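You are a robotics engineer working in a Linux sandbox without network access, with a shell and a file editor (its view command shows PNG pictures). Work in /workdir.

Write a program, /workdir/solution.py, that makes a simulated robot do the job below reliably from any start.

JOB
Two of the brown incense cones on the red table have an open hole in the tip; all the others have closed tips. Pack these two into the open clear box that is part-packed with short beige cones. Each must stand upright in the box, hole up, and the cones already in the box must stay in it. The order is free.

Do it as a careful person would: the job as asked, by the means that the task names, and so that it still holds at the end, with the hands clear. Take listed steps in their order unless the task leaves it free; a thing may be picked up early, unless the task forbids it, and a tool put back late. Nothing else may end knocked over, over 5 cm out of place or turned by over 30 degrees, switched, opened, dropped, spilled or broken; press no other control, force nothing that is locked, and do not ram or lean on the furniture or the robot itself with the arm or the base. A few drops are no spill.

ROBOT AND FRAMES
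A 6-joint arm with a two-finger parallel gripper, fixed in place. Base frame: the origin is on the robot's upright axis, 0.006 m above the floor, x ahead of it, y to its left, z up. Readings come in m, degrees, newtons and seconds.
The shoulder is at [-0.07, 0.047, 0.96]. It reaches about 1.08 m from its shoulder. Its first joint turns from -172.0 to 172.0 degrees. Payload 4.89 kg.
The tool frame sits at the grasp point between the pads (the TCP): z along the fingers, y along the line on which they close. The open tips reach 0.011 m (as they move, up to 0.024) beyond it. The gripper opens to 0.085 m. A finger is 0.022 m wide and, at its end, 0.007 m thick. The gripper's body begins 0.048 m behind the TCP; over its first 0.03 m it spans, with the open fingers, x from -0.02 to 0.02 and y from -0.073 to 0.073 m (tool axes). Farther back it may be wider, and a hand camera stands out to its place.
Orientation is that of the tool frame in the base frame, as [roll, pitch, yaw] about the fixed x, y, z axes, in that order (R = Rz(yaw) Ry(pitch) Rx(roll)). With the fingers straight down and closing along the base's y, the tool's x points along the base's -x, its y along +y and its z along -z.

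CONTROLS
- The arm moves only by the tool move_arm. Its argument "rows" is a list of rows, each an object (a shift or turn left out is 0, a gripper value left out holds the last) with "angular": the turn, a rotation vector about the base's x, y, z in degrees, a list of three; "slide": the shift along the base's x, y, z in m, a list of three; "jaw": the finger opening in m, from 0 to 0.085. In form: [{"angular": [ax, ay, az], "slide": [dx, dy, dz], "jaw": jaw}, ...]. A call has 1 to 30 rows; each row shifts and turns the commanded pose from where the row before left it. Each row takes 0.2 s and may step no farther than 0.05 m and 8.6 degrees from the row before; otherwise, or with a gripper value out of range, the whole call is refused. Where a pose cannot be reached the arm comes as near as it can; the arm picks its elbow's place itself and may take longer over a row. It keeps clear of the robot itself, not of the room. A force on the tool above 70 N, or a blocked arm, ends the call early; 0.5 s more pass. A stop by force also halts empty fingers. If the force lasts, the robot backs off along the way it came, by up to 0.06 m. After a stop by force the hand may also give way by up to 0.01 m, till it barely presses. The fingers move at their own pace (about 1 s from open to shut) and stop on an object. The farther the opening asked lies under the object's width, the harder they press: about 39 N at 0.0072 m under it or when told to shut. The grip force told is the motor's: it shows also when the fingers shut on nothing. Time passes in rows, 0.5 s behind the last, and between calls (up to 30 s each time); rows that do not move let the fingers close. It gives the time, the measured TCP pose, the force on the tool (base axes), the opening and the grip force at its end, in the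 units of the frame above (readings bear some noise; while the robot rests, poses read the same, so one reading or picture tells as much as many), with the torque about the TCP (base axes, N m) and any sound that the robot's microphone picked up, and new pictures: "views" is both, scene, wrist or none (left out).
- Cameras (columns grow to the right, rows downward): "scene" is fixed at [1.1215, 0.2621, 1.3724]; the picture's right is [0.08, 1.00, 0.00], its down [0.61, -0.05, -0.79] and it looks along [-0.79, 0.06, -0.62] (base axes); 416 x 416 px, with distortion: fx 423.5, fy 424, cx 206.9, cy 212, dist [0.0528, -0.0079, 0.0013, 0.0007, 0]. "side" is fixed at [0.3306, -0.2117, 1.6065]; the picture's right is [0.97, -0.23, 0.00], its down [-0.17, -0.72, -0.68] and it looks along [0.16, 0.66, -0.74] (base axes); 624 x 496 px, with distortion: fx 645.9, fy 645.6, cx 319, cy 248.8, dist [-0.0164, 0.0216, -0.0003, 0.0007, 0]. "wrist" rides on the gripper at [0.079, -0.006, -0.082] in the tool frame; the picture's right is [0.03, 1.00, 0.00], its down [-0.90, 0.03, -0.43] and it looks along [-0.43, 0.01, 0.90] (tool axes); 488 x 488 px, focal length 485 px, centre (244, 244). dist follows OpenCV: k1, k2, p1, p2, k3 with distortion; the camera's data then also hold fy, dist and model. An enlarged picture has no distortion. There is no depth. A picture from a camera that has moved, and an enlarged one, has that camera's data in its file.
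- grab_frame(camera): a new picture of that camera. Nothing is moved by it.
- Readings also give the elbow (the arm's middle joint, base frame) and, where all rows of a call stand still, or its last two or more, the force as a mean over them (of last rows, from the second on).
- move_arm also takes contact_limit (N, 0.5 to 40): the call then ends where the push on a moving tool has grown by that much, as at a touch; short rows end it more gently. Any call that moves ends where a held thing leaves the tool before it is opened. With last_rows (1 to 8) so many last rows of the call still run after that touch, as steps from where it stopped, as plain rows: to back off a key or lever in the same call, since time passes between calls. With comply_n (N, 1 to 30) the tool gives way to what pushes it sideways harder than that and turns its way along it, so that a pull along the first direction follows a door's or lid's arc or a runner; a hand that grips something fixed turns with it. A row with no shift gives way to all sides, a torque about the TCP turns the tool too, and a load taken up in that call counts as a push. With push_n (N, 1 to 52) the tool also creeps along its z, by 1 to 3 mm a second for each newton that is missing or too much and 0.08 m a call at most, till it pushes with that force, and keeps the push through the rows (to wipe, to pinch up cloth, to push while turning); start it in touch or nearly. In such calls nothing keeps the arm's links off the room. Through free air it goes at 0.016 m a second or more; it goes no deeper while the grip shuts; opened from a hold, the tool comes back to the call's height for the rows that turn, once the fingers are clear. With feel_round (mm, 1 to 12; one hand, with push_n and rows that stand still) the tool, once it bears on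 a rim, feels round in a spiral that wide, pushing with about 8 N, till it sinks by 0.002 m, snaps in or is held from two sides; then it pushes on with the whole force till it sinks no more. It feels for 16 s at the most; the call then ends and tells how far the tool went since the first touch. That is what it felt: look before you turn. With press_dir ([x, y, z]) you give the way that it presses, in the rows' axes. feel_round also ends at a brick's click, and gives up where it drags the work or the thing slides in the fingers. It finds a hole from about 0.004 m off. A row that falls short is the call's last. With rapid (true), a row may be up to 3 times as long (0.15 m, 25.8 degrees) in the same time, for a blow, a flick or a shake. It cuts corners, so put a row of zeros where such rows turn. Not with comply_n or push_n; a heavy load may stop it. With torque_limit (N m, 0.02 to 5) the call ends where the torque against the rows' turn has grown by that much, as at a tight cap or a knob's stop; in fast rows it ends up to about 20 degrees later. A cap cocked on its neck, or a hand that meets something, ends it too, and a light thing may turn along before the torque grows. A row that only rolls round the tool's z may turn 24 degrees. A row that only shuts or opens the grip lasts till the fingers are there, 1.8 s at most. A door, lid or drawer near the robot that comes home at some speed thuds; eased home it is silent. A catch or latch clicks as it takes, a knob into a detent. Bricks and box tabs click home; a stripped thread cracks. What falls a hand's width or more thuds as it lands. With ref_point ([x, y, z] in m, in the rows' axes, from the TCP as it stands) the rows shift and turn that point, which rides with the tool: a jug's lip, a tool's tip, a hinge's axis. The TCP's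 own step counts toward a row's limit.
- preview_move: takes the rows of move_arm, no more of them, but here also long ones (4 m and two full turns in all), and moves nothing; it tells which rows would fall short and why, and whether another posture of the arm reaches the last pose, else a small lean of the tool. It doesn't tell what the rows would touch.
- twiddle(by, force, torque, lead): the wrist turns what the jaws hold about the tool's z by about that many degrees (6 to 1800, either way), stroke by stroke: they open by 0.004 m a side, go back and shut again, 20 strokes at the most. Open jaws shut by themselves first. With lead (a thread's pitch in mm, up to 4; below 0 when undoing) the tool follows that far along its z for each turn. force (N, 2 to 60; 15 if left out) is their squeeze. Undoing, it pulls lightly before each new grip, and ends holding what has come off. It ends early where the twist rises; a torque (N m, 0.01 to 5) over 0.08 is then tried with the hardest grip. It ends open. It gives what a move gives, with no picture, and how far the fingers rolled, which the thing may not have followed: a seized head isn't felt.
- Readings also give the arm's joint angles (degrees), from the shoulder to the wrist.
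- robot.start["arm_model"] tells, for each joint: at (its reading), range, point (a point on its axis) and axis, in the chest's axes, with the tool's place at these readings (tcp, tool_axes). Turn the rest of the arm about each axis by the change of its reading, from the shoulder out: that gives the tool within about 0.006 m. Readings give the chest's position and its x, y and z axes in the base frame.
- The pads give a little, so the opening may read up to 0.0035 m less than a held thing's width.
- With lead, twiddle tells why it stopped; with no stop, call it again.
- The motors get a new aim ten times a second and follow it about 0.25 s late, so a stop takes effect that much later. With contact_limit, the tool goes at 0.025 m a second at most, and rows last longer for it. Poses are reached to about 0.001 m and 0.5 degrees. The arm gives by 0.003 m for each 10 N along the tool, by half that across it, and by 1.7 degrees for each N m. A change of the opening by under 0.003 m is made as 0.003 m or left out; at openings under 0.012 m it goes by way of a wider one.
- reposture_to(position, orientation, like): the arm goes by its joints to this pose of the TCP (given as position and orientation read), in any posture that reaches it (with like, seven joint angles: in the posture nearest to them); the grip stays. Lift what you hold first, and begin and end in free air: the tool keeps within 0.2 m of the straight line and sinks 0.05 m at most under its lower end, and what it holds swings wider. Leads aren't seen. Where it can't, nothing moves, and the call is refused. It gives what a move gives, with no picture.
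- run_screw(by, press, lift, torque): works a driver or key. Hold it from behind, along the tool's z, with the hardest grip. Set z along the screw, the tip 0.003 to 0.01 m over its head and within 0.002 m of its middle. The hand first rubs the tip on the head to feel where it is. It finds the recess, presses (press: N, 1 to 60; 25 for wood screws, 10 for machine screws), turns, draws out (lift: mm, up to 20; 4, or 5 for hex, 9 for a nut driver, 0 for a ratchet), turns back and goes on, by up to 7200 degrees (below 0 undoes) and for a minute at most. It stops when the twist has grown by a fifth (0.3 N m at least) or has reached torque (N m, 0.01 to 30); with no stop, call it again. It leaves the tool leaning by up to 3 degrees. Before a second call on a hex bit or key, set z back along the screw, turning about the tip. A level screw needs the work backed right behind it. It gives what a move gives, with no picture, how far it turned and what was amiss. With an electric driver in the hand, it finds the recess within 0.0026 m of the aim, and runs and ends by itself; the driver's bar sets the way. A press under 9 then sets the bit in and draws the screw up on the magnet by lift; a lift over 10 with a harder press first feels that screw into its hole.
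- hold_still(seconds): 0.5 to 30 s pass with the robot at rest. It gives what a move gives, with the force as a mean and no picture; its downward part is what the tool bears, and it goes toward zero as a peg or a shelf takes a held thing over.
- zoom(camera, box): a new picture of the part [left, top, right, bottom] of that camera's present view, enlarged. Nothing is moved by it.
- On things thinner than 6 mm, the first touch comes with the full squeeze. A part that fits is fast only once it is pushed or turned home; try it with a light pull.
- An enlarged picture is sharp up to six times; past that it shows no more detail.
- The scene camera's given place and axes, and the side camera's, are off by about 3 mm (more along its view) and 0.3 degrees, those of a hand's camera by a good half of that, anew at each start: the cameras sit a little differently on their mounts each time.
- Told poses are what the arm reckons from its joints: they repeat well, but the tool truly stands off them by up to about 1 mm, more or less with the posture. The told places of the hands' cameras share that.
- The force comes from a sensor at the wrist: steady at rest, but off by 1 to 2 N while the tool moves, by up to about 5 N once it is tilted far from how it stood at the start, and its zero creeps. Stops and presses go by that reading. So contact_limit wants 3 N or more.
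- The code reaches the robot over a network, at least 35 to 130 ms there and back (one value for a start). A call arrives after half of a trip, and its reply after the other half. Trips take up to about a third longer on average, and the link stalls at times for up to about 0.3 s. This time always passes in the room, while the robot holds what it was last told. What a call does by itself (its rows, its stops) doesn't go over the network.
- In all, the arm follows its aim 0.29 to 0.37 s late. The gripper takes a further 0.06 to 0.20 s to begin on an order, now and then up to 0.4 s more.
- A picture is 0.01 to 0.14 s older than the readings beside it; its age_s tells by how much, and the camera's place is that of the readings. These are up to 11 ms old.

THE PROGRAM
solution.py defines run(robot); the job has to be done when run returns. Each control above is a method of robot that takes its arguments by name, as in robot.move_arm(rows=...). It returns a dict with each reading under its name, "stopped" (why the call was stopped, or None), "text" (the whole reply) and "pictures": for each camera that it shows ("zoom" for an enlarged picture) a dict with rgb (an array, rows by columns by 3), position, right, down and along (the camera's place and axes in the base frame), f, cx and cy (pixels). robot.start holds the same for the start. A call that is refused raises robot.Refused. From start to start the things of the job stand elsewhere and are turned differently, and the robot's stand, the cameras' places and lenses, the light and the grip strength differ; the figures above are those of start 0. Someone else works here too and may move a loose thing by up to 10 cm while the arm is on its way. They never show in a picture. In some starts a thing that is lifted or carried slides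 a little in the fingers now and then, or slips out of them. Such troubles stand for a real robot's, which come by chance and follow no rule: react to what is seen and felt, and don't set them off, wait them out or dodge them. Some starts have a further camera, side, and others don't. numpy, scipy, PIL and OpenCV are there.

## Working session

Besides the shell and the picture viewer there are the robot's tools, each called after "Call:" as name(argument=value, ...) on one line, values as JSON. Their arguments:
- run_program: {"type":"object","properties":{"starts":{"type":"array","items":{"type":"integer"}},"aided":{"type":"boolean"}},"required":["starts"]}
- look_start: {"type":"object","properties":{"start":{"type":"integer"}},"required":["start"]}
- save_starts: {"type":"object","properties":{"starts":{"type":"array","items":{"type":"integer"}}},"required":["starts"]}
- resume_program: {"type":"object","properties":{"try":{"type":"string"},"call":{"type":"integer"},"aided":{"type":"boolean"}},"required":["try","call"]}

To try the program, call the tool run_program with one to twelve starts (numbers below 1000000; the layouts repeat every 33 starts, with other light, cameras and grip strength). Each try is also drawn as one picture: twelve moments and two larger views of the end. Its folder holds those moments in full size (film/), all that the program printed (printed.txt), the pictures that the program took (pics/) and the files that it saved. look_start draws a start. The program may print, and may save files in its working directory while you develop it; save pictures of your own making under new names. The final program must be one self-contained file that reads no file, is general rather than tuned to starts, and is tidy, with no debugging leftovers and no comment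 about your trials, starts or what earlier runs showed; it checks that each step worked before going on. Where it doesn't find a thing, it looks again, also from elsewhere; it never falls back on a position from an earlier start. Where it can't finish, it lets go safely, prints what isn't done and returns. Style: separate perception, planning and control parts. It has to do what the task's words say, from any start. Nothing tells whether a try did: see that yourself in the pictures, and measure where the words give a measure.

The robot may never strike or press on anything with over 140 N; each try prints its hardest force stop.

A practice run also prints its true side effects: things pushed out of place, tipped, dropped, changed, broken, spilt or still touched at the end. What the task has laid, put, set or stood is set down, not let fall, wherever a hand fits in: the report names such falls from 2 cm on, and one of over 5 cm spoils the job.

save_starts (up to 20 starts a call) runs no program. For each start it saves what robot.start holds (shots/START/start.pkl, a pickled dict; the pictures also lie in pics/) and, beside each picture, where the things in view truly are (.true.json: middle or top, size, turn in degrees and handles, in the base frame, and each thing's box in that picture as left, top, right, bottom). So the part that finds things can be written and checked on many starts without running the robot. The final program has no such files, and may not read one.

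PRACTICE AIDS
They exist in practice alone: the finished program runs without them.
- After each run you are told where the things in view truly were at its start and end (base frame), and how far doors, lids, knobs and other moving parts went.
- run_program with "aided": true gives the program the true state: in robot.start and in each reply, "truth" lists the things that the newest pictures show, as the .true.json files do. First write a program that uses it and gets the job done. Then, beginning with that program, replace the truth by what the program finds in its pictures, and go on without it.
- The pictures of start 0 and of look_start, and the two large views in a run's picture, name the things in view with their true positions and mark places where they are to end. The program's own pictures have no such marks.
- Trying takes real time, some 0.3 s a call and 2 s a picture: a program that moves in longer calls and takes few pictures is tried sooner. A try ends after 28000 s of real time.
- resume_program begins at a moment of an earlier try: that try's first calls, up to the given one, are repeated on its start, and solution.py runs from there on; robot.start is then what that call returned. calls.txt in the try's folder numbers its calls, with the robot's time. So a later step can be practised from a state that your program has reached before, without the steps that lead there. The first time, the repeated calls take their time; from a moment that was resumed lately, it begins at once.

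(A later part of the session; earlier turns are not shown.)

View /workdir/my/m1.png

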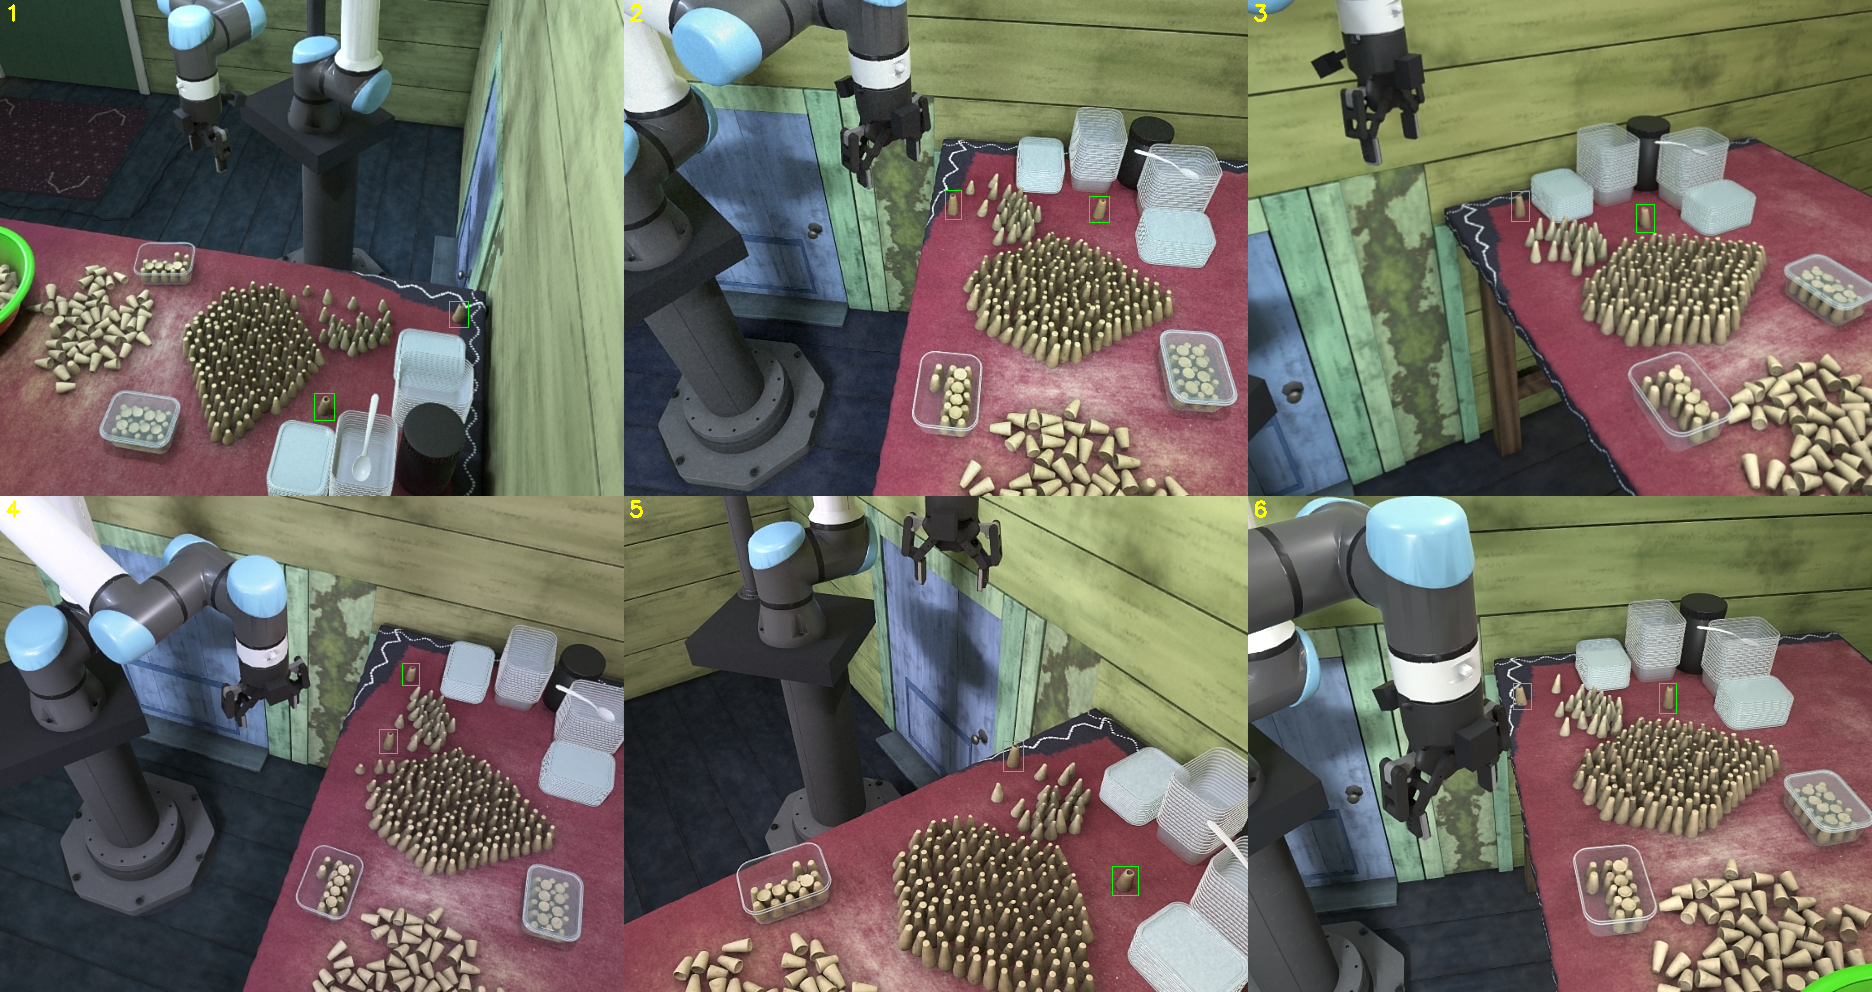

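View /workdir/my/m2.png

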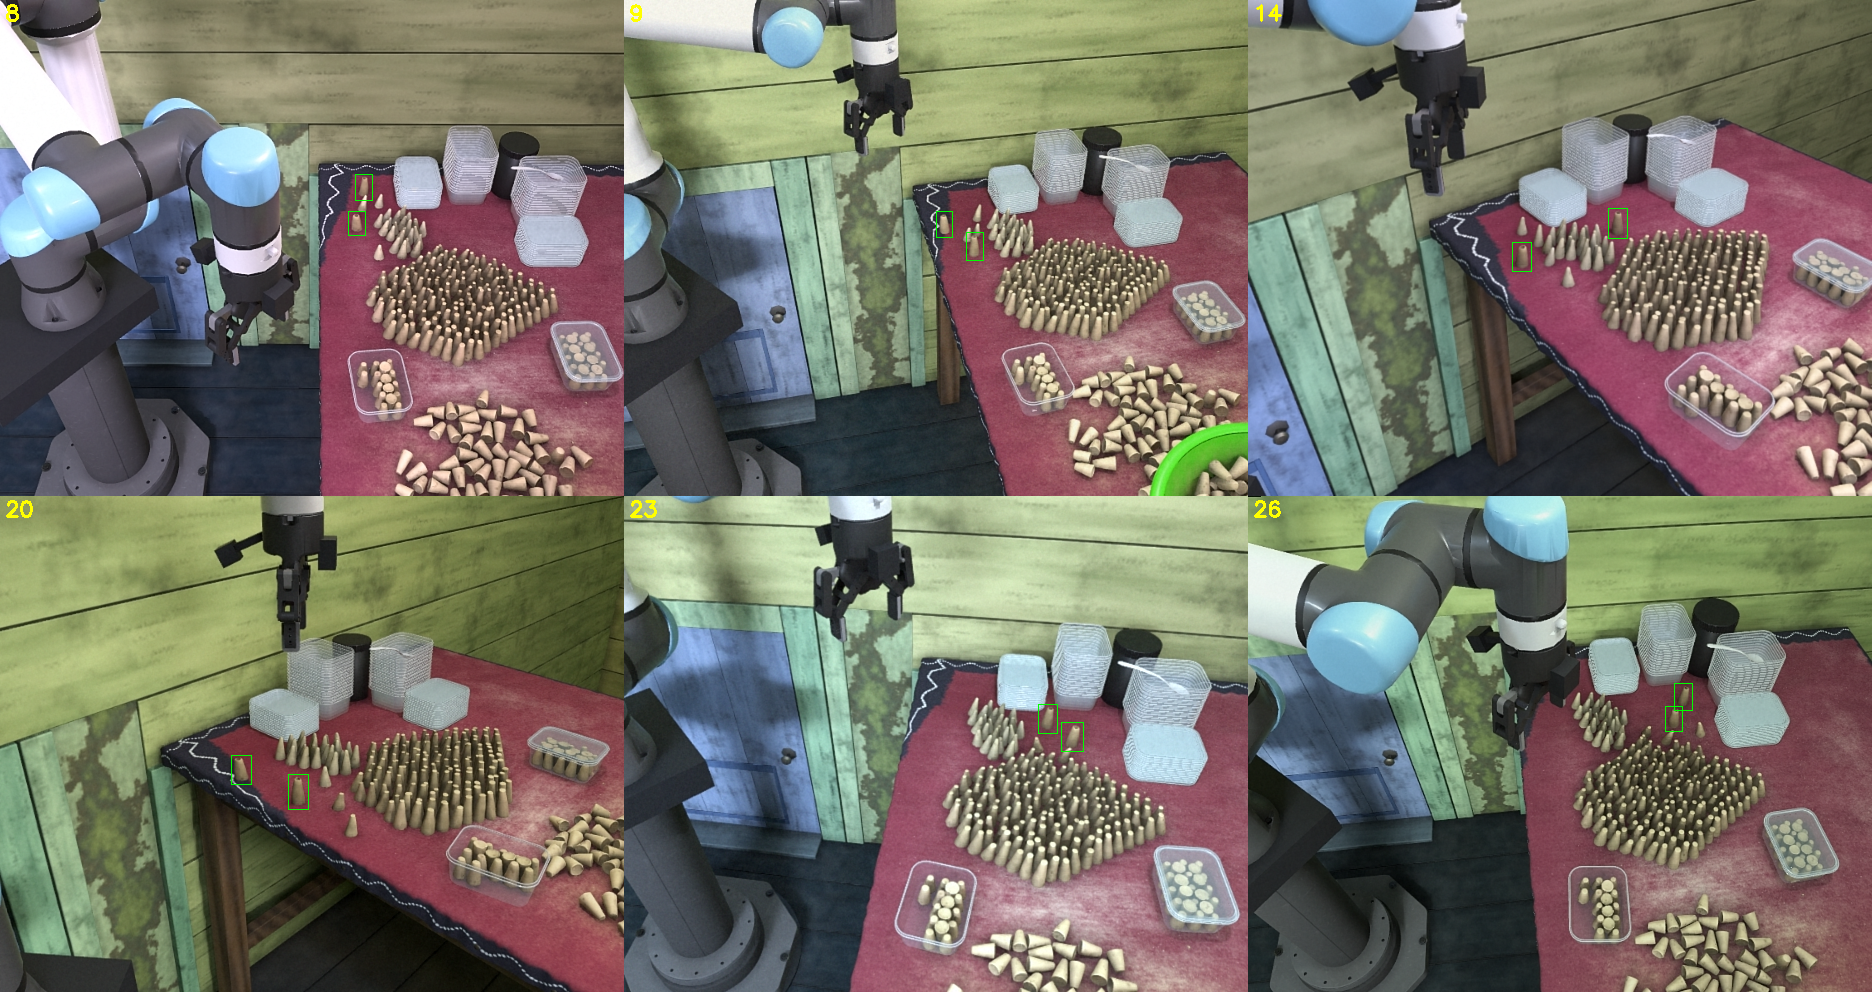

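```bash
cd /workdir; cat > common.py <<'E'
import numpy as np, pickle, cv2
from scipy.spatial.transform import Rotation as Rot
def down(yaw, tilt=0.0):
    """tool down; camera looks toward heading yaw (deg). tilt>0 swings the view toward straight down"""
    R0=np.array([[-1,0,0],[0,1,0],[0,0,-1.]])
    return Rot.from_euler('z',yaw,degrees=True).as_matrix()@Rot.from_euler('y',tilt,degrees=True).as_matrix()@R0
class Arm:
    def __init__(s,robot):
        s.r=robot; s.last=robot.start
        s.p=np.array(robot.start['position']); s.R=Rot.from_euler('xyz',robot.start['orientation'],degrees=True).as_matrix()
    def go(s,p,R=None,jaw=None,step=0.045,views='none',settle=0,**kw):
        R=s.R if R is None else R
        p=np.array(p,float)
        d=p-s.p; rv=Rot.from_matrix(R@s.R.T).as_rotvec(degrees=True)
        n=max(1,int(np.ceil(max(np.linalg.norm(d)/step,np.linalg.norm(rv)/8))))
        rows=[dict(slide=(d/n).tolist(),angular=(rv/n).tolist()) for _ in range(n)]+[{} for _ in range(settle)]
        if jaw is not None: rows[0]['jaw']=jaw
        while rows:
            s.last=s.r.move_arm(rows=rows[:30],views=views if len(rows)<=30 else 'none',**kw); rows=rows[30:]
        s.p=p; s.R=R
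        print('go',np.round(p,4),s.last['position'],s.last['orientation'],s.last['stopped'],s.last['joint angles'],s.last['time'],s.last['ft_force'],s.last['gripper_width'])
        return s.last
E
cat common.py > solution.py; cat >> solution.py <<'E'
def run(robot):
    a=Arm(robot); T=robot.start['truth']
    T=T['things'] if isinstance(T,dict) else T
    print(T[:3])
    box=[t for t in T if t['name']=='open box'][0]
    cones=[t for t in T if 'hollow' in t['name']]
    b=np.array(box['top']); out=[]
    def snap(z=None):
        r=robot.grab_frame(camera='wrist'); out.append(r); print(r['text'])
        if z:
            r=robot.zoom(camera='wrist',box=z); out.append(r); print(r['text'], {k:(v.shape if k=='rgb' else v) for k,v in r['pictures']['zoom'].items()})
    cam=np.array([0.079,-0.006,-0.082])
    R=down(40,25.4)
    a.go(np.array([0.45,0.55,1.25])-R@cam,R); print(a.last['text']); snap([122,122,366,366])
    R=down(box['yaw']+90,25.4)
    a.go(b+[0,0,0.30]-R@cam,R); snap([122,122,366,366])
    R=down(box['yaw']+90,0)
    a.go(b+[0,0,0.12],R); snap([60,60,428,428])
    robot.grab_frame(camera='side');robot.grab_frame(camera='scene')
    c=np.array(cones[1]['centre'])
    a.go(b+[0,0,0.2],R)
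    a.go(c+[0,0,0.2],R)
    a.go(c+[0,0,0.09],R); snap([144,144,344,344])
    pickle.dump(out,open('probe.pkl','wb'))
E
```

```text
(no output)
```

Call:
run_program(starts=[0], aided=true)

```text
start 0: the program ran to its end; ended at 16 s after 16 calls; force stops 0; side effects: none; picture: runs/003_start0/film.png
truly, at the start (base frame, m): dark hollow-tipped incense cone middle [0.264, 0.668, 0.773], turned 168.0 degrees; open box top [0.665, 0.204, 0.755], turned -38.0 degrees; dark hollow-tipped incense cone middle [0.408, 0.41, 0.777], turned 142.0 degrees; pale slim incense cone middle [0.365, 0.569, 0.774], turned -47.0 degrees; pale slim incense cone middle [0.384, 0.548, 0.771], turned -47.0 degrees; pale slim incense cone middle [0.387, 0.571, 0.771], turned -47.0 degrees; pale slim incense cone middle [0.409, 0.487, 0.772], turned -8.0 degrees; pale slim incense cone middle [0.385, 0.593, 0.771], turned -47.0 degrees; pale slim incense cone middle [0.404, 0.557, 0.771], turned -47.0 degrees; pale slim incense cone middle [0.405, 0.583, 0.771], turned -47.0 degrees; pale slim incense cone middle [0.402, 0.605, 0.771], turned -47.0 degrees; clear box lid middle [0.374, 0.701, 0.806], turned -46.0 degrees; pale slim incense cone middle [0.424, 0.555, 0.771], turned -47.0 degrees; pale slim incense cone middle [0.43, 0.534, 0.772], turned -47.0 degrees; clear box lid middle [0.375, 0.701, 0.802], turned -46.0 degrees; pale slim incense cone middle [0.436, 0.513, 0.772], turned -47.0 degrees
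truly, at the end (base frame, m): dark hollow-tipped incense cone middle [0.264, 0.668, 0.773], turned 168.0 degrees; open box top [0.665, 0.204, 0.755], turned -38.0 degrees; dark hollow-tipped incense cone middle [0.408, 0.41, 0.777], turned 142.0 degrees; mottled tan incense cone middle [0.465, 0.406, 0.769], turned -38.0 degrees; pale slim incense cone middle [0.409, 0.487, 0.772], turned -8.0 degrees; mottled tan incense cone middle [0.476, 0.45, 0.769], turned -57.0 degrees; pale slim incense cone middle [0.436, 0.513, 0.772], turned -47.0 degrees; mottled tan incense cone middle [0.512, 0.406, 0.775], turned -47.0 degrees; mottled tan incense cone middle [0.506, 0.384, 0.769], turned -47.0 degrees; pale slim incense cone middle [0.459, 0.509, 0.773], turned -47.0 degrees; mottled tan incense cone middle [0.515, 0.364, 0.769], turned -47.0 degrees; mottled tan incense cone middle [0.52, 0.429, 0.769], turned -47.0 degrees; pale slim incense cone middle [0.481, 0.509, 0.776], turned -47.0 degrees; mottled tan incense cone middle [0.513, 0.465, 0.769], turned -47.0 degrees; pale slim incense cone middle [0.43, 0.534, 0.772], turned -47.0 degrees; mottled tan incense cone middle [0.528, 0.39, 0.769], turned -47.0 degrees
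 1.1352]
orientation: [-179.7, -24.2, -141.8]
ft_force: [-0.3, 0.2, -0.7]
ft_torque: [-0.06, -0.03, 0.04]
gripper_width: 0.0852
gripper_force: 0.1
joint angles: [43.4, 56.7, 0.0, 2.1, 34.6, 88.1, 4.8]
elbow: [0.3129, 0.2491, 1.1939]
out of reach, approached as far as the arm can: row 10 (row 10: joint 3 at its end (1 is at the shoulder); short by 0.019 m and 2.0 degrees)
joints allow a turn about the tool's z of: [170.0, -180.0]
chest position: [0.0001, -0.0001, 0.9601]
chest axes: [[1.0, 0.0, 0.0], [0.0, 1.0, 0.0], [0.0, 0.0, 1.0]]
taken
2.00 times; it has an f, cx and cy of its own {'position': array([0.4309, 0.5448, 1.2432]), 'right': array([-0.6414,  0.7672,  0.0036]), 'down': array([0.7671, 0.6413, 0.0186]), 'along': array([ 0.012 ,  0.0147, -0.9998]), 'f': 969.6, 'cx': 244.0, 'cy': 244.0, 'age_s': 0.114, 'rgb': (488, 488, 3)}
go [0.6826 0.2362 0.947 ] [0.667, 0.2308, 0.9402] [-179.7, -24.1, -129.7] None [14.2, 36.5, 0.0, 69.3, 86.1, 104.2, -33.7] 7.2 [0.5, 0.6, -0.4] 0.0852
taken
2.00 times; it has an f, cx and cy of its own {'position': array([0.6461, 0.198 , 1.0483]), 'right': array([-0.7884,  0.6152,  0.0033]), 'down': array([0.6151, 0.7882, 0.0211]), 'along': array([ 0.0104,  0.0187, -0.9998]), 'f': 969.6, 'cx': 244.0, 'cy': 244.0, 'age_s': 0.114, 'rgb': (488, 488, 3)}
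go [0.665 0.204 0.875] [0.6494, 0.1979, 0.8679] [179.5, 1.1, -129.5] None [5.7, 26.3, 0.0, 100.0, 126.7, 88.9, -44.8] 9.9 [0.1, 0.2, 0.3] 0.0852
taken
1.33 times; it has an f, cx and cy of its own {'position': array([0.6025, 0.1317, 0.9498]), 'right': array([-0.7891,  0.6143,  0.0034]), 'down': array([0.5513, 0.7056, 0.4452]), 'along': array([ 0.2711,  0.3533, -0.8954]), 'f': 642.9, 'cx': 244.0, 'cy': 244.0, 'age_s': 0.085, 'rgb': (488, 488, 3)}
go [0.665 0.204 0.955] [0.6495, 0.1981, 0.9473] [179.6, 1.1, -129.6] None [5.7, 20.7, 0.0, 94.8, 116.0, 88.9, -44.7] 11.9 [-0.4, -0.4, -0.3] 0.0852
go [0.408 0.41  0.977] [0.3919, 0.4044, 0.9707] [179.7, 1.1, -129.5] None [35.5, 6.6, 0.0, 109.4, 116.8, 89.4, -15.0] 14.4 [0.1, -0.1, 0.0] 0.0852
go [0.408 0.41  0.867] [0.3931, 0.4047, 0.8605] [179.6, 1.0, -129.5] None [35.4, 15.9, 0.0, 117.3, 134.0, 89.3, -15.0] 15.8 [-0.1, -0.4, 0.3] 0.0852
taken
2.44 times; it has an f, cx and cy of its own {'position': array([0.3451, 0.3375, 0.9418]), 'right': array([-0.7888,  0.6147,  0.003 ]), 'down': array([0.5515, 0.7055, 0.4452]), 'along': array([ 0.2716,  0.3527, -0.8955]), 'f': 1182.9, 'cx': 244.0, 'cy': 244.0, 'age_s': 0.113, 'rgb': (488, 488, 3)}
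```

```bash
cd /workdir; ls runs/003_start0 runs/003_start0/pics; head -c 3500 runs/003_start0/printed.txt; cat runs/003_start0/calls.txt | cut -c1-200; cat > grid.py <<'E'
import sys, cv2, numpy as np
def grid(ims,cols,out=None):
    ims=[cv2.imread(i) if isinstance(i,str) else i for i in ims]
    ims=[cv2.cvtColor(i,cv2.COLOR_GRAY2BGR) if i.ndim==2 else i for i in ims]
    h=max(i.shape[0] for i in ims); w=max(i.shape[1] for i in ims)
    rows=(len(ims)+cols-1)//cols
    G=np.zeros((rows*h,cols*w,3),np.uint8)
    for k,i in enumerate(ims):
        G[k//cols*h:k//cols*h+i.shape[0],k%cols*w:k%cols*w+i.shape[1]]=i
    if out: cv2.imwrite(out,G)
    return G
if __name__=='__main__':
    grid(sys.argv[3:],int(sys.argv[2]),sys.argv[1])
E
python3 grid.py my/g.png 3 $(ls runs/003_start0/pics/*.png | grep -v 000_ | grep -v -e side -e scene)
```

```text
runs/003_start0:
calls.txt
film
film.png
pics
printed.txt
probe.pkl
solution.py

runs/003_start0/pics:
000_scene.json
000_scene.png
000_side.json
000_side.png
000_wrist.json
000_wrist.png
002_wrist.json
002_wrist.png
003_zoom.json
003_zoom.png
006_wrist.json
006_wrist.png
007_zoom.json
007_zoom.png
009_wrist.json
009_wrist.png
010_zoom.json
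010_zoom.png
011_side.json
011_side.png
012_scene.json
012_scene.png
017_wrist.json
017_wrist.png
018_zoom.json
018_zoom.png
[{'name': 'dark hollow-tipped incense cone', 'centre': [0.264, 0.668, 0.773], 'size': [0.024, 0.024, 0.04], 'yaw': 168.0, 'tilt': 0, 'foot_top_z': [0.753, 0.793]}, {'name': 'open box', 'top': [0.665, 0.204, 0.755], 'size': [0.106, 0.077], 'yaw': -38.0}, {'name': 'dark hollow-tipped incense cone', 'centre': [0.408, 0.41, 0.777], 'size': [0.024, 0.024, 0.046], 'yaw': 142.0, 'tilt': 0, 'foot_top_z': [0.754, 0.8]}]
go [0.4739 0.5779 1.142 ] [0.4579, 0.5723, 1.1352] [-179.7, -24.2, -141.8] None [43.4, 56.7, 0.0, 2.1, 34.6, 88.1, 4.8] 3.1 [-0.3, 0.2, -0.7] 0.0852
time: 3.1
position: [0.4579, 0.5723, 1.1352]
orientation: [-179.7, -24.2, -141.8]
ft_force: [-0.3, 0.2, -0.7]
ft_torque: [-0.06, -0.03, 0.04]
gripper_width: 0.0852
gripper_force: 0.1
joint angles: [43.4, 56.7, 0.0, 2.1, 34.6, 88.1, 4.8]
elbow: [0.3129, 0.2491, 1.1939]
out of reach, approached as far as the arm can: row 10 (row 10: joint 3 at its end (1 is at the shoulder); short by 0.019 m and 2.0 degrees)
joints allow a turn about the tool's z of: [170.0, -180.0]
chest position: [0.0001, -0.0001, 0.9601]
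chest axes: [[1.0, 0.0, 0.0], [0.0, 1.0, 0.0], [0.0, 0.0, 1.0]]
taken
2.00 times; it has an f, cx and cy of its own {'position': array([0.4309, 0.5448, 1.2432]), 'right': array([-0.6414,  0.7672,  0.0036]), 'down': array([0.7671, 0.6413, 0.0186]), 'along': array([ 0.012 ,  0.0147, -0.9998]), 'f': 969.6, 'cx': 244.0, 'cy': 244.0, 'age_s': 0.114, 'rgb': (488, 488, 3)}
go [0.6826 0.2362 0.947 ] [0.667, 0.2308, 0.9402] [-179.7, -24.1, -129.7] None [14.2, 36.5, 0.0, 69.3, 86.1, 104.2, -33.7] 7.2 [0.5, 0.6, -0.4] 0.0852
taken
2.00 times; it has an f, cx and cy of its own {'position': array([0.6461, 0.198 , 1.0483]), 'right': array([-0.7884,  0.6152,  0.0033]), 'down': array([0.6151, 0.7882, 0.0211]), 'along': array([ 0.0104,  0.0187, -0.9998]), 'f': 969.6, 'cx': 244.0, 'cy': 244.0, 'age_s': 0.114, 'rgb': (488, 488, 3)}
go [0.665 0.204 0.875] [0.6494, 0.1979, 0.8679] [179.5, 1.1, -129.5] None [5.7, 26.3, 0.0, 100.0, 126.7, 88.9, -44.8] 9.9 [0.1, 0.2, 0.3] 0.0852
taken
1.33 times; it has an f, cx and cy of its own {'position': array([0.6025, 0.1317, 0.9498]), 'right': array([-0.7891,  0.6143,  0.0034]), 'down': array([0.5513, 0.7056, 0.4452]), 'along': array([ 0.2711,  0.3533, -0.8954]), 'f': 642.9, 'cx': 244.0, 'cy': 244.0, 'age_s': 0.085, 'rgb': (488, 488, 3)}
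go [0.665 0.204 0.955] [0.6495, 0.1981, 0.9473] [179.6, 1.1, -129.6] None [5.7, 20.7, 0.0, 94.8, 116.0, 88.9, -44.7] 11.9 [-0.4, -0.4, -0.3] 0.0852
go [0.408 0.41  0.977] [0.3919, 0.4044, 0.9707] [179.7, 1.1, -129.5] None [35.5, 6.6, 0.0, 109.4, 116.8, 89.4, -15.0] 14.4 [0.1, -0.1, 0.0] 0.0852
go [0.408 0.41  0.867] [0.3931, 0.4047, 0.8605] [179.6, 1.0, -129.5] None [35.4, 15.9, 0.0, 117.3, 134.0, 89.3, -15.0] 15.8 [-0.1, -0.4, 0.3] 0.0852
taken
2.44 times; it has an f, cx and cy of its own {'position': array([0.3451, 0.3375, 0.9418]), 'right': array([-0.7888,  0.6147,  0.003 ]), 'down': array([0.5515, 0.7055, 0.4452]), 'along': array([ 0.2716,  0.3527, -0.8955]), 'f': 1182.9, 'cx': 244.0, 'cy': 244.0, 'age_s': 0.113, 'rgb': (488, 488, 3)}
1 3.1 s move_arm
2 3.3 s grab_frame
3 3.5 s zoom
4 7.2 s move_arm
5 7.3 s grab_frame
6 7.5 s zoom
7 9.9 s move_arm
8 10.1 s grab_frame
9 10.4 s zoom
10 10.6 s grab_frame
11 10.7 s grab_frame
12 11.9 s move_arm
13 14.4 s move_arm
14 15.8 s move_arm
15 15.9 s grab_frame
16 16.1 s zoom
```

View /workdir/my/g.png

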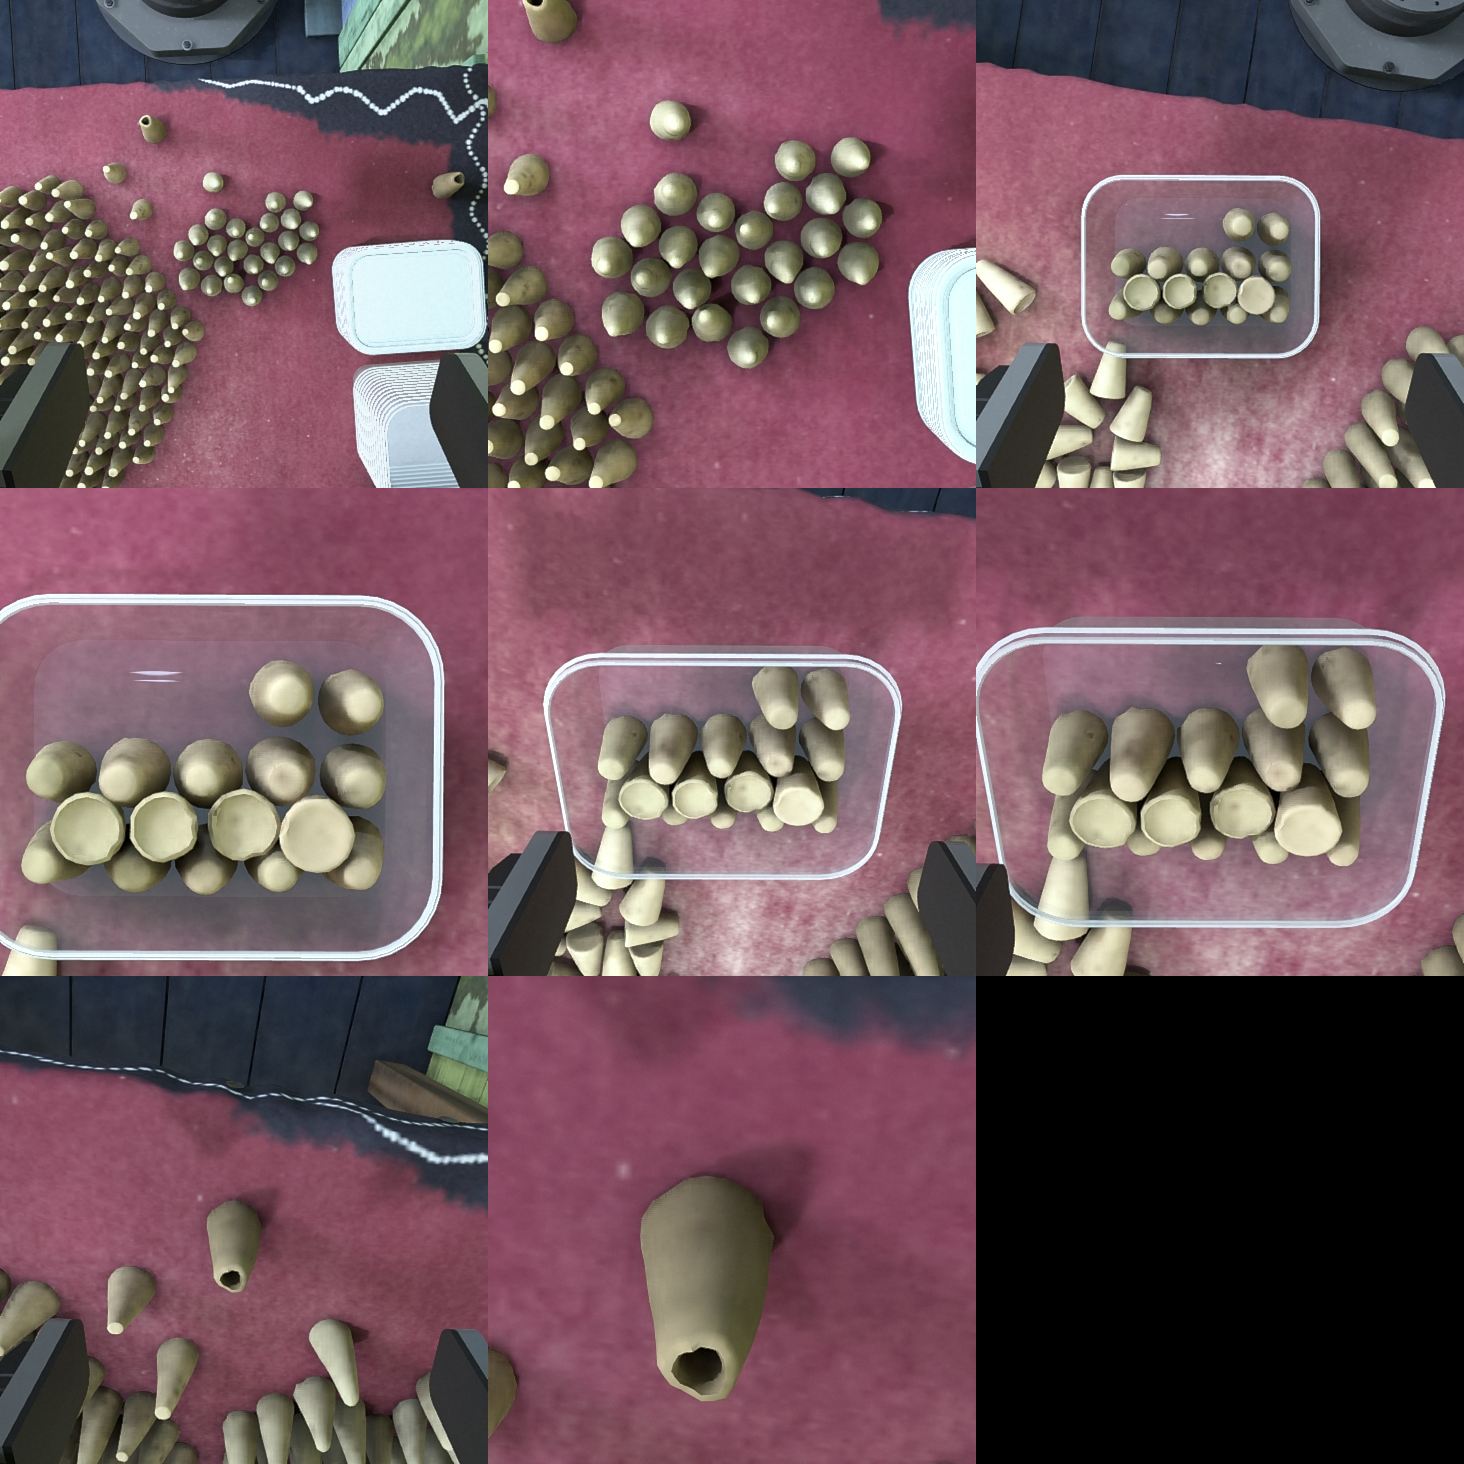

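```bash
cd /workdir; cat > t.py <<'E'
import pickle, numpy as np
o=pickle.load(open('runs/003_start0/probe.pkl','rb'))
b=np.array([.665,.204]); a=np.radians(-38); R=np.array([[np.cos(a),-np.sin(a)],[np.sin(a),np.cos(a)]])
for k in (2,3):
  print(o[k].keys())
  for t in o[k]['truth']:
    c=np.array(t.get('centre',t.get('top')))
    print(t, np.round(R.T@(c[:2]-b),4))
def ray(p,u,v):
    d=p['along']+p['right']*(u-p['cx'])/p['f']+p['down']*(v-p['cy'])/p['f']; return d
def hit(p,u,v,z):
    d=ray(p,u,v); return p['position']+d*(z-p['position'][2])/d[2]
p1=o[2]['pictures']['wrist']; p2=o[4]['pictures']['wrist']
for z in (.79,.8,.81):
    print(z,[np.round(R.T@(hit(p,u,v,z)[:2]-b),4) for p,u,v in [(p1,224,177),(p2,235,168),(p1,224,356),(p2,235,389),(p1,107,265),(p1,343,265)]])
E
python3 t.py; python3 grid.py my/g.png 2 runs/003_start0/pics/011_side.png runs/003_start0/pics/012_scene.png
```

```text
dict_keys(['stopped', 'text', 'taken', 'truth', 'pictures'])
{'name': 'dark hollow-tipped incense cone', 'centre': [0.264, 0.668, 0.773], 'size': [0.024, 0.024, 0.04], 'yaw': 168.0, 'tilt': 0, 'foot_top_z': [0.753, 0.793]} [-0.6017  0.1188]
{'name': 'open box', 'top': [0.665, 0.204, 0.755], 'size': [0.106, 0.077], 'yaw': -38.0} [0. 0.]
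{'name': 'dark hollow-tipped incense cone', 'centre': [0.408, 0.41, 0.777], 'size': [0.024, 0.024, 0.046], 'yaw': 142.0, 'tilt': 0, 'foot_top_z': [0.754, 0.8]} [-0.3293  0.0041]
{'name': 'short incense cone', 'centre': [0.649, 0.234, 0.777], 'size': [0.021, 0.021, 0.029], 'yaw': -37.0, 'tilt': 173, 'foot_top_z': [0.76, 0.793]} [-0.0311  0.0138]
{'name': 'short incense cone', 'centre': [0.682, 0.208, 0.772], 'size': [0.019, 0.019, 0.034], 'yaw': -38.0, 'tilt': 180, 'foot_top_z': [0.755, 0.789]} [0.0109 0.0136]
{'name': 'short incense cone', 'centre': [0.665, 0.222, 0.77], 'size': [0.02, 0.02, 0.029], 'yaw': -38.0, 'tilt': 180, 'foot_top_z': [0.755, 0.784]} [-0.0111  0.0142]
{'name': 'short incense cone', 'centre': [0.698, 0.196, 0.772], 'size': [0.02, 0.02, 0.033], 'yaw': -38.0, 'tilt': 179, 'foot_top_z': [0.755, 0.789]} [0.0309 0.014 ]
{'name': 'part-packed cone box', 'centre': [0.665, 0.204, 0.776], 'size': [0.125, 0.096, 0.045], 'yaw': -38.0, 'tilt': 0, 'foot_top_z': [0.753, 0.799]} [0. 0.]
{'name': 'short incense cone', 'centre': [0.665, 0.237, 0.772], 'size': [0.02, 0.02, 0.033], 'yaw': -38.0, 'tilt': 0, 'foot_top_z': [0.755, 0.788]} [-0.0203  0.026 ]
{'name': 'short incense cone', 'centre': [0.681, 0.225, 0.77], 'size': [0.02, 0.02, 0.029], 'yaw': -38.0, 'tilt': 0, 'foot_top_z': [0.755, 0.784]} [-0.0003  0.0264]
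{'name': 'short incense cone', 'centre': [0.647, 0.249, 0.773], 'size': [0.022, 0.022, 0.034], 'yaw': -38.0, 'tilt': 0, 'foot_top_z': [0.755, 0.79]} [-0.0419  0.0244]
{'name': 'short incense cone', 'centre': [0.666, 0.205, 0.771], 'size': [0.022, 0.022, 0.031], 'yaw': -38.0, 'tilt': 0, 'foot_top_z': [0.755, 0.786]} [0.0002 0.0014]
{'name': 'short incense cone', 'centre': [0.648, 0.218, 0.769], 'size': [0.022, 0.022, 0.028], 'yaw': -37.0, 'tilt': 0, 'foot_top_z': [0.755, 0.783]} [-0.022   0.0006]
{'name': 'short incense cone', 'centre': [0.632, 0.232, 0.77], 'size': [0.02, 0.02, 0.029], 'yaw': -38.0, 'tilt': 0, 'foot_top_z': [0.755, 0.785]} [-0.0432  0.0017]
{'name': 'short incense cone', 'centre': [0.683, 0.191, 0.773], 'size': [0.022, 0.022, 0.035], 'yaw': -38.0, 'tilt': 0, 'foot_top_z': [0.755, 0.79]} [0.0222 0.0008]
{'name': 'short incense cone', 'centre': [0.698, 0.212, 0.769], 'size': [0.021, 0.021, 0.027], 'yaw': -38.0, 'tilt': 0, 'foot_top_z': [0.755, 0.783]} [0.0211 0.0266]
dict_keys(['stopped', 'text', '2.00 times; it has an f, cx and cy of its own', 'truth', 'pictures'])
{'name': 'dark hollow-tipped incense cone', 'centre': [0.264, 0.668, 0.773], 'size': [0.024, 0.024, 0.04], 'yaw': 168.0, 'tilt': 0, 'foot_top_z': [0.753, 0.793]} [-0.6017  0.1188]
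{'name': 'open box', 'top': [0.665, 0.204, 0.755], 'size': [0.106, 0.077], 'yaw': -38.0} [0. 0.]
{'name': 'dark hollow-tipped incense cone', 'centre': [0.408, 0.41, 0.777], 'size': [0.024, 0.024, 0.046], 'yaw': 142.0, 'tilt': 0, 'foot_top_z': [0.754, 0.8]} [-0.3293  0.0041]
{'name': 'short incense cone', 'centre': [0.649, 0.234, 0.777], 'size': [0.021, 0.021, 0.029], 'yaw': -37.0, 'tilt': 173, 'foot_top_z': [0.76, 0.793]} [-0.0311  0.0138]
{'name': 'short incense cone', 'centre': [0.682, 0.208, 0.772], 'size': [0.019, 0.019, 0.034], 'yaw': -38.0, 'tilt': 180, 'foot_top_z': [0.755, 0.789]} [0.0109 0.0136]
{'name': 'short incense cone', 'centre': [0.665, 0.222, 0.77], 'size': [0.02, 0.02, 0.029], 'yaw': -38.0, 'tilt': 180, 'foot_top_z': [0.755, 0.784]} [-0.0111  0.0142]
{'name': 'short incense cone', 'centre': [0.698, 0.196, 0.772], 'size': [0.02, 0.02, 0.033], 'yaw': -38.0, 'tilt': 179, 'foot_top_z': [0.755, 0.789]} [0.0309 0.014 ]
{'name': 'part-packed cone box', 'centre': [0.665, 0.204, 0.776], 'size': [0.125, 0.096, 0.045], 'yaw': -38.0, 'tilt': 0, 'foot_top_z': [0.753, 0.799]} [0. 0.]
{'name': 'short incense cone', 'centre': [0.665, 0.237, 0.772], 'size': [0.02, 0.02, 0.033], 'yaw': -38.0, 'tilt': 0, 'foot_top_z': [0.755, 0.788]} [-0.0203  0.026 ]
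{'name': 'short incense cone', 'centre': [0.681, 0.225, 0.77], 'size': [0.02, 0.02, 0.029], 'yaw': -38.0, 'tilt': 0, 'foot_top_z': [0.755, 0.784]} [-0.0003  0.0264]
{'name': 'short incense cone', 'centre': [0.647, 0.249, 0.773], 'size': [0.022, 0.022, 0.034], 'yaw': -38.0, 'tilt': 0, 'foot_top_z': [0.755, 0.79]} [-0.0419  0.0244]
{'name': 'short incense cone', 'centre': [0.666, 0.205, 0.771], 'size': [0.022, 0.022, 0.031], 'yaw': -38.0, 'tilt': 0, 'foot_top_z': [0.755, 0.786]} [0.0002 0.0014]
{'name': 'short incense cone', 'centre': [0.648, 0.218, 0.769], 'size': [0.022, 0.022, 0.028], 'yaw': -37.0, 'tilt': 0, 'foot_top_z': [0.755, 0.783]} [-0.022   0.0006]
{'name': 'short incense cone', 'centre': [0.632, 0.232, 0.77], 'size': [0.02, 0.02, 0.029], 'yaw': -38.0, 'tilt': 0, 'foot_top_z': [0.755, 0.785]} [-0.0432  0.0017]
{'name': 'short incense cone', 'centre': [0.683, 0.191, 0.773], 'size': [0.022, 0.022, 0.035], 'yaw': -38.0, 'tilt': 0, 'foot_top_z': [0.755, 0.79]} [0.0222 0.0008]
{'name': 'short incense cone', 'centre': [0.698, 0.212, 0.769], 'size': [0.021, 0.021, 0.027], 'yaw': -38.0, 'tilt': 0, 'foot_top_z': [0.755, 0.783]} [0.0211 0.0266]
0.79 [array([-0.0014, -0.0464]), array([-0.0022, -0.045 ]), array([-0.0014,  0.0492]), array([-0.0016,  0.054 ]), array([0.0609, 0.0004]), array([-0.065 ,  0.0004])]
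0.8 [array([-0.0018, -0.0452]), array([-0.0024, -0.0482]), array([-0.0018,  0.0467]), array([-0.0018,  0.0446]), array([ 0.0581, -0.0002]), array([-0.0629, -0.0003])]
0.81 [array([-0.0022, -0.0441]), array([-0.0026, -0.0514]), array([-0.0022,  0.0441]), array([-0.002 ,  0.0353]), array([ 0.0553, -0.0009]), array([-0.0608, -0.0009])]
```

View /workdir/runs/003_start0/film.png

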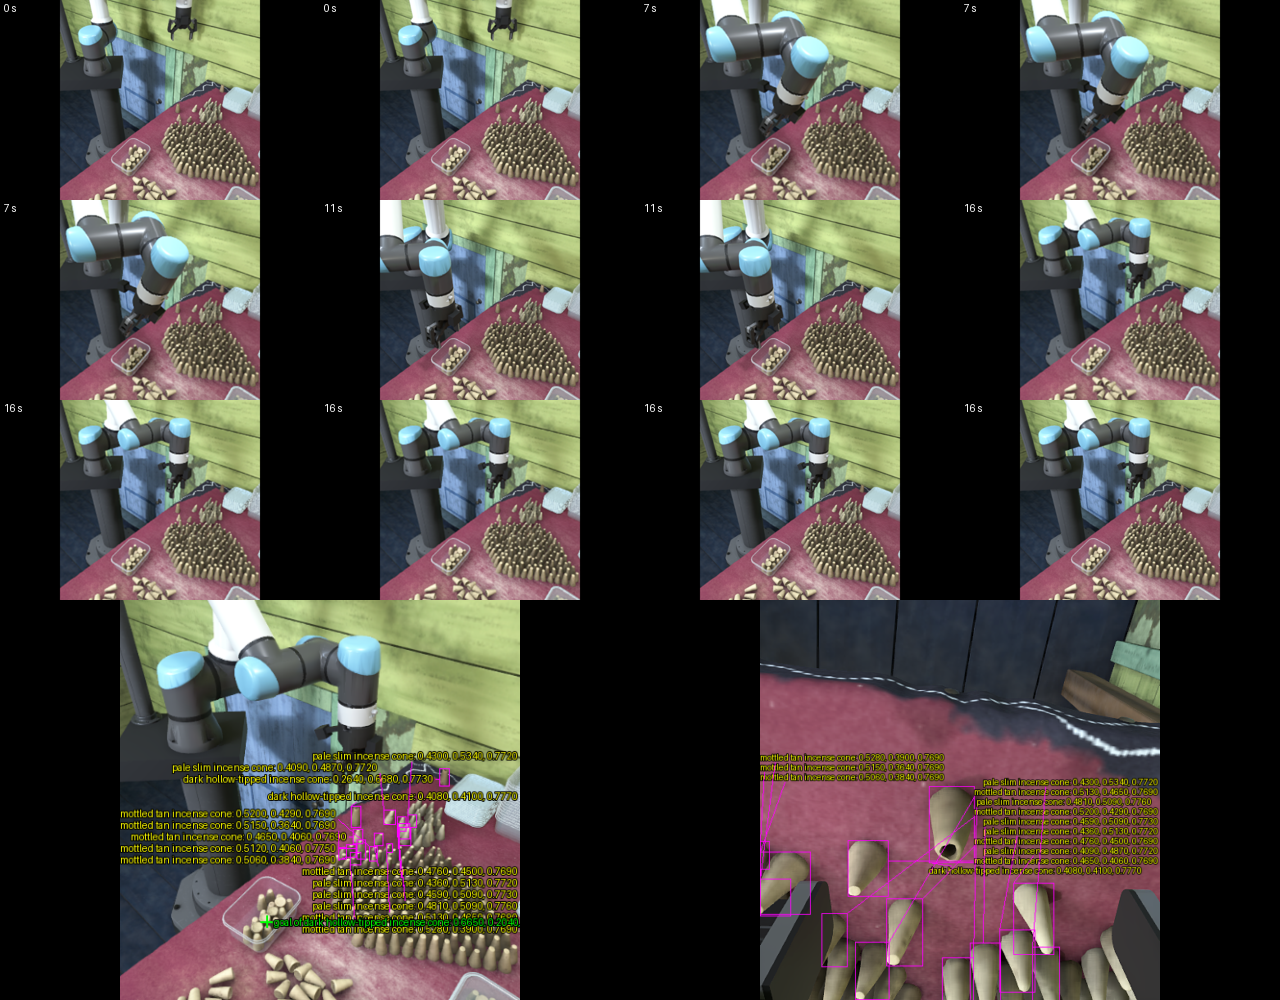

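```bash
cd /workdir; python3 - <<'E'
s=open('common.py').read()
s=s.replace("        R=s.R if R is None else R\n","        R=s.R if R is None else R\n        s.p=np.array(s.last['position']); s.R=Rot.from_euler('xyz',s.last['orientation'],degrees=True).as_matrix()\n")
open('common.py','w').write(s)
E
cat common.py > solution.py; cat >> solution.py <<'E'
def proj(p,X):
    d=X-p['position']; z=d@p['along']; return p['cx']+p['f']*(d@p['right'])/z, p['cy']+p['f']*(d@p['down'])/z
def run(robot):
    a=Arm(robot); out=[]
    sc=robot.start['pictures']['scene']
    P=np.array([0.62,0.262,1.0])
    v=P-sc['position']; v/=np.linalg.norm(v)
    tilt=-np.degrees(np.arcsin(-v[2]))
    R0=down(0,tilt)
    for roll,jaw in [(0,0.085),(0,0.04),(0,0.018),(90,0.018)]:
        R=R0@Rot.from_euler('z',roll,degrees=True).as_matrix()
        st=a.go(P,R,jaw=jaw,settle=6)
        for off,h in [(-0.09,110),(-0.02,45)]:
            u,w=proj(sc,P+R[:,2]*off)
            r=robot.zoom(camera='scene',box=[int(u-h),max(0,int(w-h)),int(u+h),int(w+h)]); out.append((st,r['pictures']['zoom']))
        robot.grab_frame(camera='wrist')
    pickle.dump(out,open('probe.pkl','wb'))
E
```

```text
(no output)
```

Call:
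run_program(starts=[0], aided=true)

```text
start 0: the program ran to its end; ended at 15 s after 16 calls; force stops 0; side effects: none; picture: runs/004_start0/film.png
truly, at the start (base frame, m): dark hollow-tipped incense cone middle [0.264, 0.668, 0.773], turned 168.0 degrees; open box top [0.665, 0.204, 0.755], turned -38.0 degrees; dark hollow-tipped incense cone middle [0.408, 0.41, 0.777], turned 142.0 degrees; pale slim incense cone middle [0.365, 0.569, 0.774], turned -47.0 degrees; pale slim incense cone middle [0.384, 0.548, 0.771], turned -47.0 degrees; pale slim incense cone middle [0.387, 0.571, 0.771], turned -47.0 degrees; pale slim incense cone middle [0.409, 0.487, 0.772], turned -8.0 degrees; pale slim incense cone middle [0.385, 0.593, 0.771], turned -47.0 degrees; pale slim incense cone middle [0.404, 0.557, 0.771], turned -47.0 degrees; pale slim incense cone middle [0.405, 0.583, 0.771], turned -47.0 degrees; pale slim incense cone middle [0.402, 0.605, 0.771], turned -47.0 degrees; clear box lid middle [0.374, 0.701, 0.806], turned -46.0 degrees; pale slim incense cone middle [0.424, 0.555, 0.771], turned -47.0 degrees; pale slim incense cone middle [0.43, 0.534, 0.772], turned -47.0 degrees; clear box lid middle [0.375, 0.701, 0.802], turned -46.0 degrees; pale slim incense cone middle [0.436, 0.513, 0.772], turned -47.0 degrees
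truly, at the end (base frame, m): dark hollow-tipped incense cone middle [0.264, 0.668, 0.773], turned 168.0 degrees; open box top [0.665, 0.204, 0.755], turned -38.0 degrees; dark hollow-tipped incense cone middle [0.408, 0.41, 0.777], turned 142.0 degrees; short incense cone middle [0.649, 0.234, 0.777], turned -37.0 degrees; short incense cone middle [0.647, 0.249, 0.773], turned -38.0 degrees; short incense cone middle [0.665, 0.222, 0.77], turned -38.0 degrees; short incense cone middle [0.632, 0.232, 0.77], turned -38.0 degrees; short incense cone middle [0.665, 0.237, 0.772], turned -38.0 degrees; short incense cone middle [0.619, 0.215, 0.77], turned -38.0 degrees; short incense cone middle [0.682, 0.208, 0.772], turned -38.0 degrees; short incense cone middle [0.648, 0.218, 0.769], turned -37.0 degrees; short incense cone middle [0.633, 0.2, 0.772], turned -38.0 degrees; part-packed cone box middle [0.665, 0.204, 0.776], turned -38.0 degrees; mottled tan incense cone middle [0.613, 0.333, 0.775], turned -47.0 degrees; short incense cone middle [0.666, 0.205, 0.771], turned -38.0 degrees; mottled tan incense cone middle [0.589, 0.327, 0.772], turned -47.0 degrees
go [0.62  0.262 1.   ] [0.6194, 0.262, 1.0005] [-179.8, 36.6, -179.8] None [16.5, 11.0, 0.0, 116.8, 163.2, 99.8, 13.2] 4.5 [-0.5, -1.1, -0.2] 0.0852
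go [0.62  0.262 1.   ] [0.6205, 0.2621, 1.0004] [179.7, 36.6, 179.9] None [16.3, 11.1, 0.0, 116.8, 163.4, 99.4, 13.3] 7.1 [-0.7, -0.9, 0.6] 0.0405
go [0.62  0.262 1.   ] [0.6197, 0.2621, 0.9994] [179.7, 36.6, 179.9] None [16.3, 11.1, 0.0, 117.0, 163.6, 99.4, 13.3] 9.6 [-0.4, -0.8, 0.4] 0.0184
go [0.62  0.262 1.   ] [0.6195, 0.2621, 1.0007] [144.0, -0.2, 89.9] None [16.3, 10.9, 0.0, 116.5, 162.3, 99.4, 103.5] 14.6 [-0.6, -1.2, 0.0] 0.0184
```

```bash
cd /workdir; cat > t.py <<'E'
import pickle, glob, numpy as np, cv2
from grid import grid
from scipy.spatial.transform import Rotation as Rot
o=pickle.load(open(sorted(glob.glob('runs/*/probe.pkl'))[-1],'rb'))
ims=[]
for k,(st,p) in enumerate(o):
    if k in (1,7): continue
    R=Rot.from_euler('xyz',st['orientation'],degrees=True).as_matrix(); P=np.array(st['position'])
    ax=R[:,0] if k>=6 else R[:,1]
    half,zc=(0.14,-0.1) if k%2==0 else (0.056,-0.02)
    n=560; s=2*half/n
    a,b=np.meshgrid((np.arange(n)-n/2)*s,(np.arange(n)-n/2)*s+zc)
    X=P+a[...,None]*ax+b[...,None]*R[:,2]
    d=X-p['position']; z=d@p['along']; u=p['cx']+p['f']*(d@p['right'])/z; v=p['cy']+p['f']*(d@p['down'])/z
    im=cv2.remap(p['rgb'][...,::-1].copy(),u.astype('f4'),v.astype('f4'),1)
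    im=(255*(im/255.)**0.6).astype('u1')
    stp=0.02 if k%2==0 else 0.01
    for t in np.arange(-0.3,0.3,stp):
        x=int(round(t/s+n/2)); y=int(round((t-zc)/s+n/2))
        ov=im.copy(); cv2.line(ov,(x,0),(x,n),(0,255,255),1); cv2.line(ov,(0,y),(n,y),(0,255,255),1); im=cv2.addWeighted(im,.7,ov,.3,0)
        cv2.putText(im,str(int(round(t*1000))),(x,12),0,.35,(0,0,255)); cv2.putText(im,str(int(round(t*1000))),(0,y),0,.35,(0,0,255))
    ims.append(im)
grid(ims,3,'my/g.png')
E
python3 t.py
```

```text
(no output)
```

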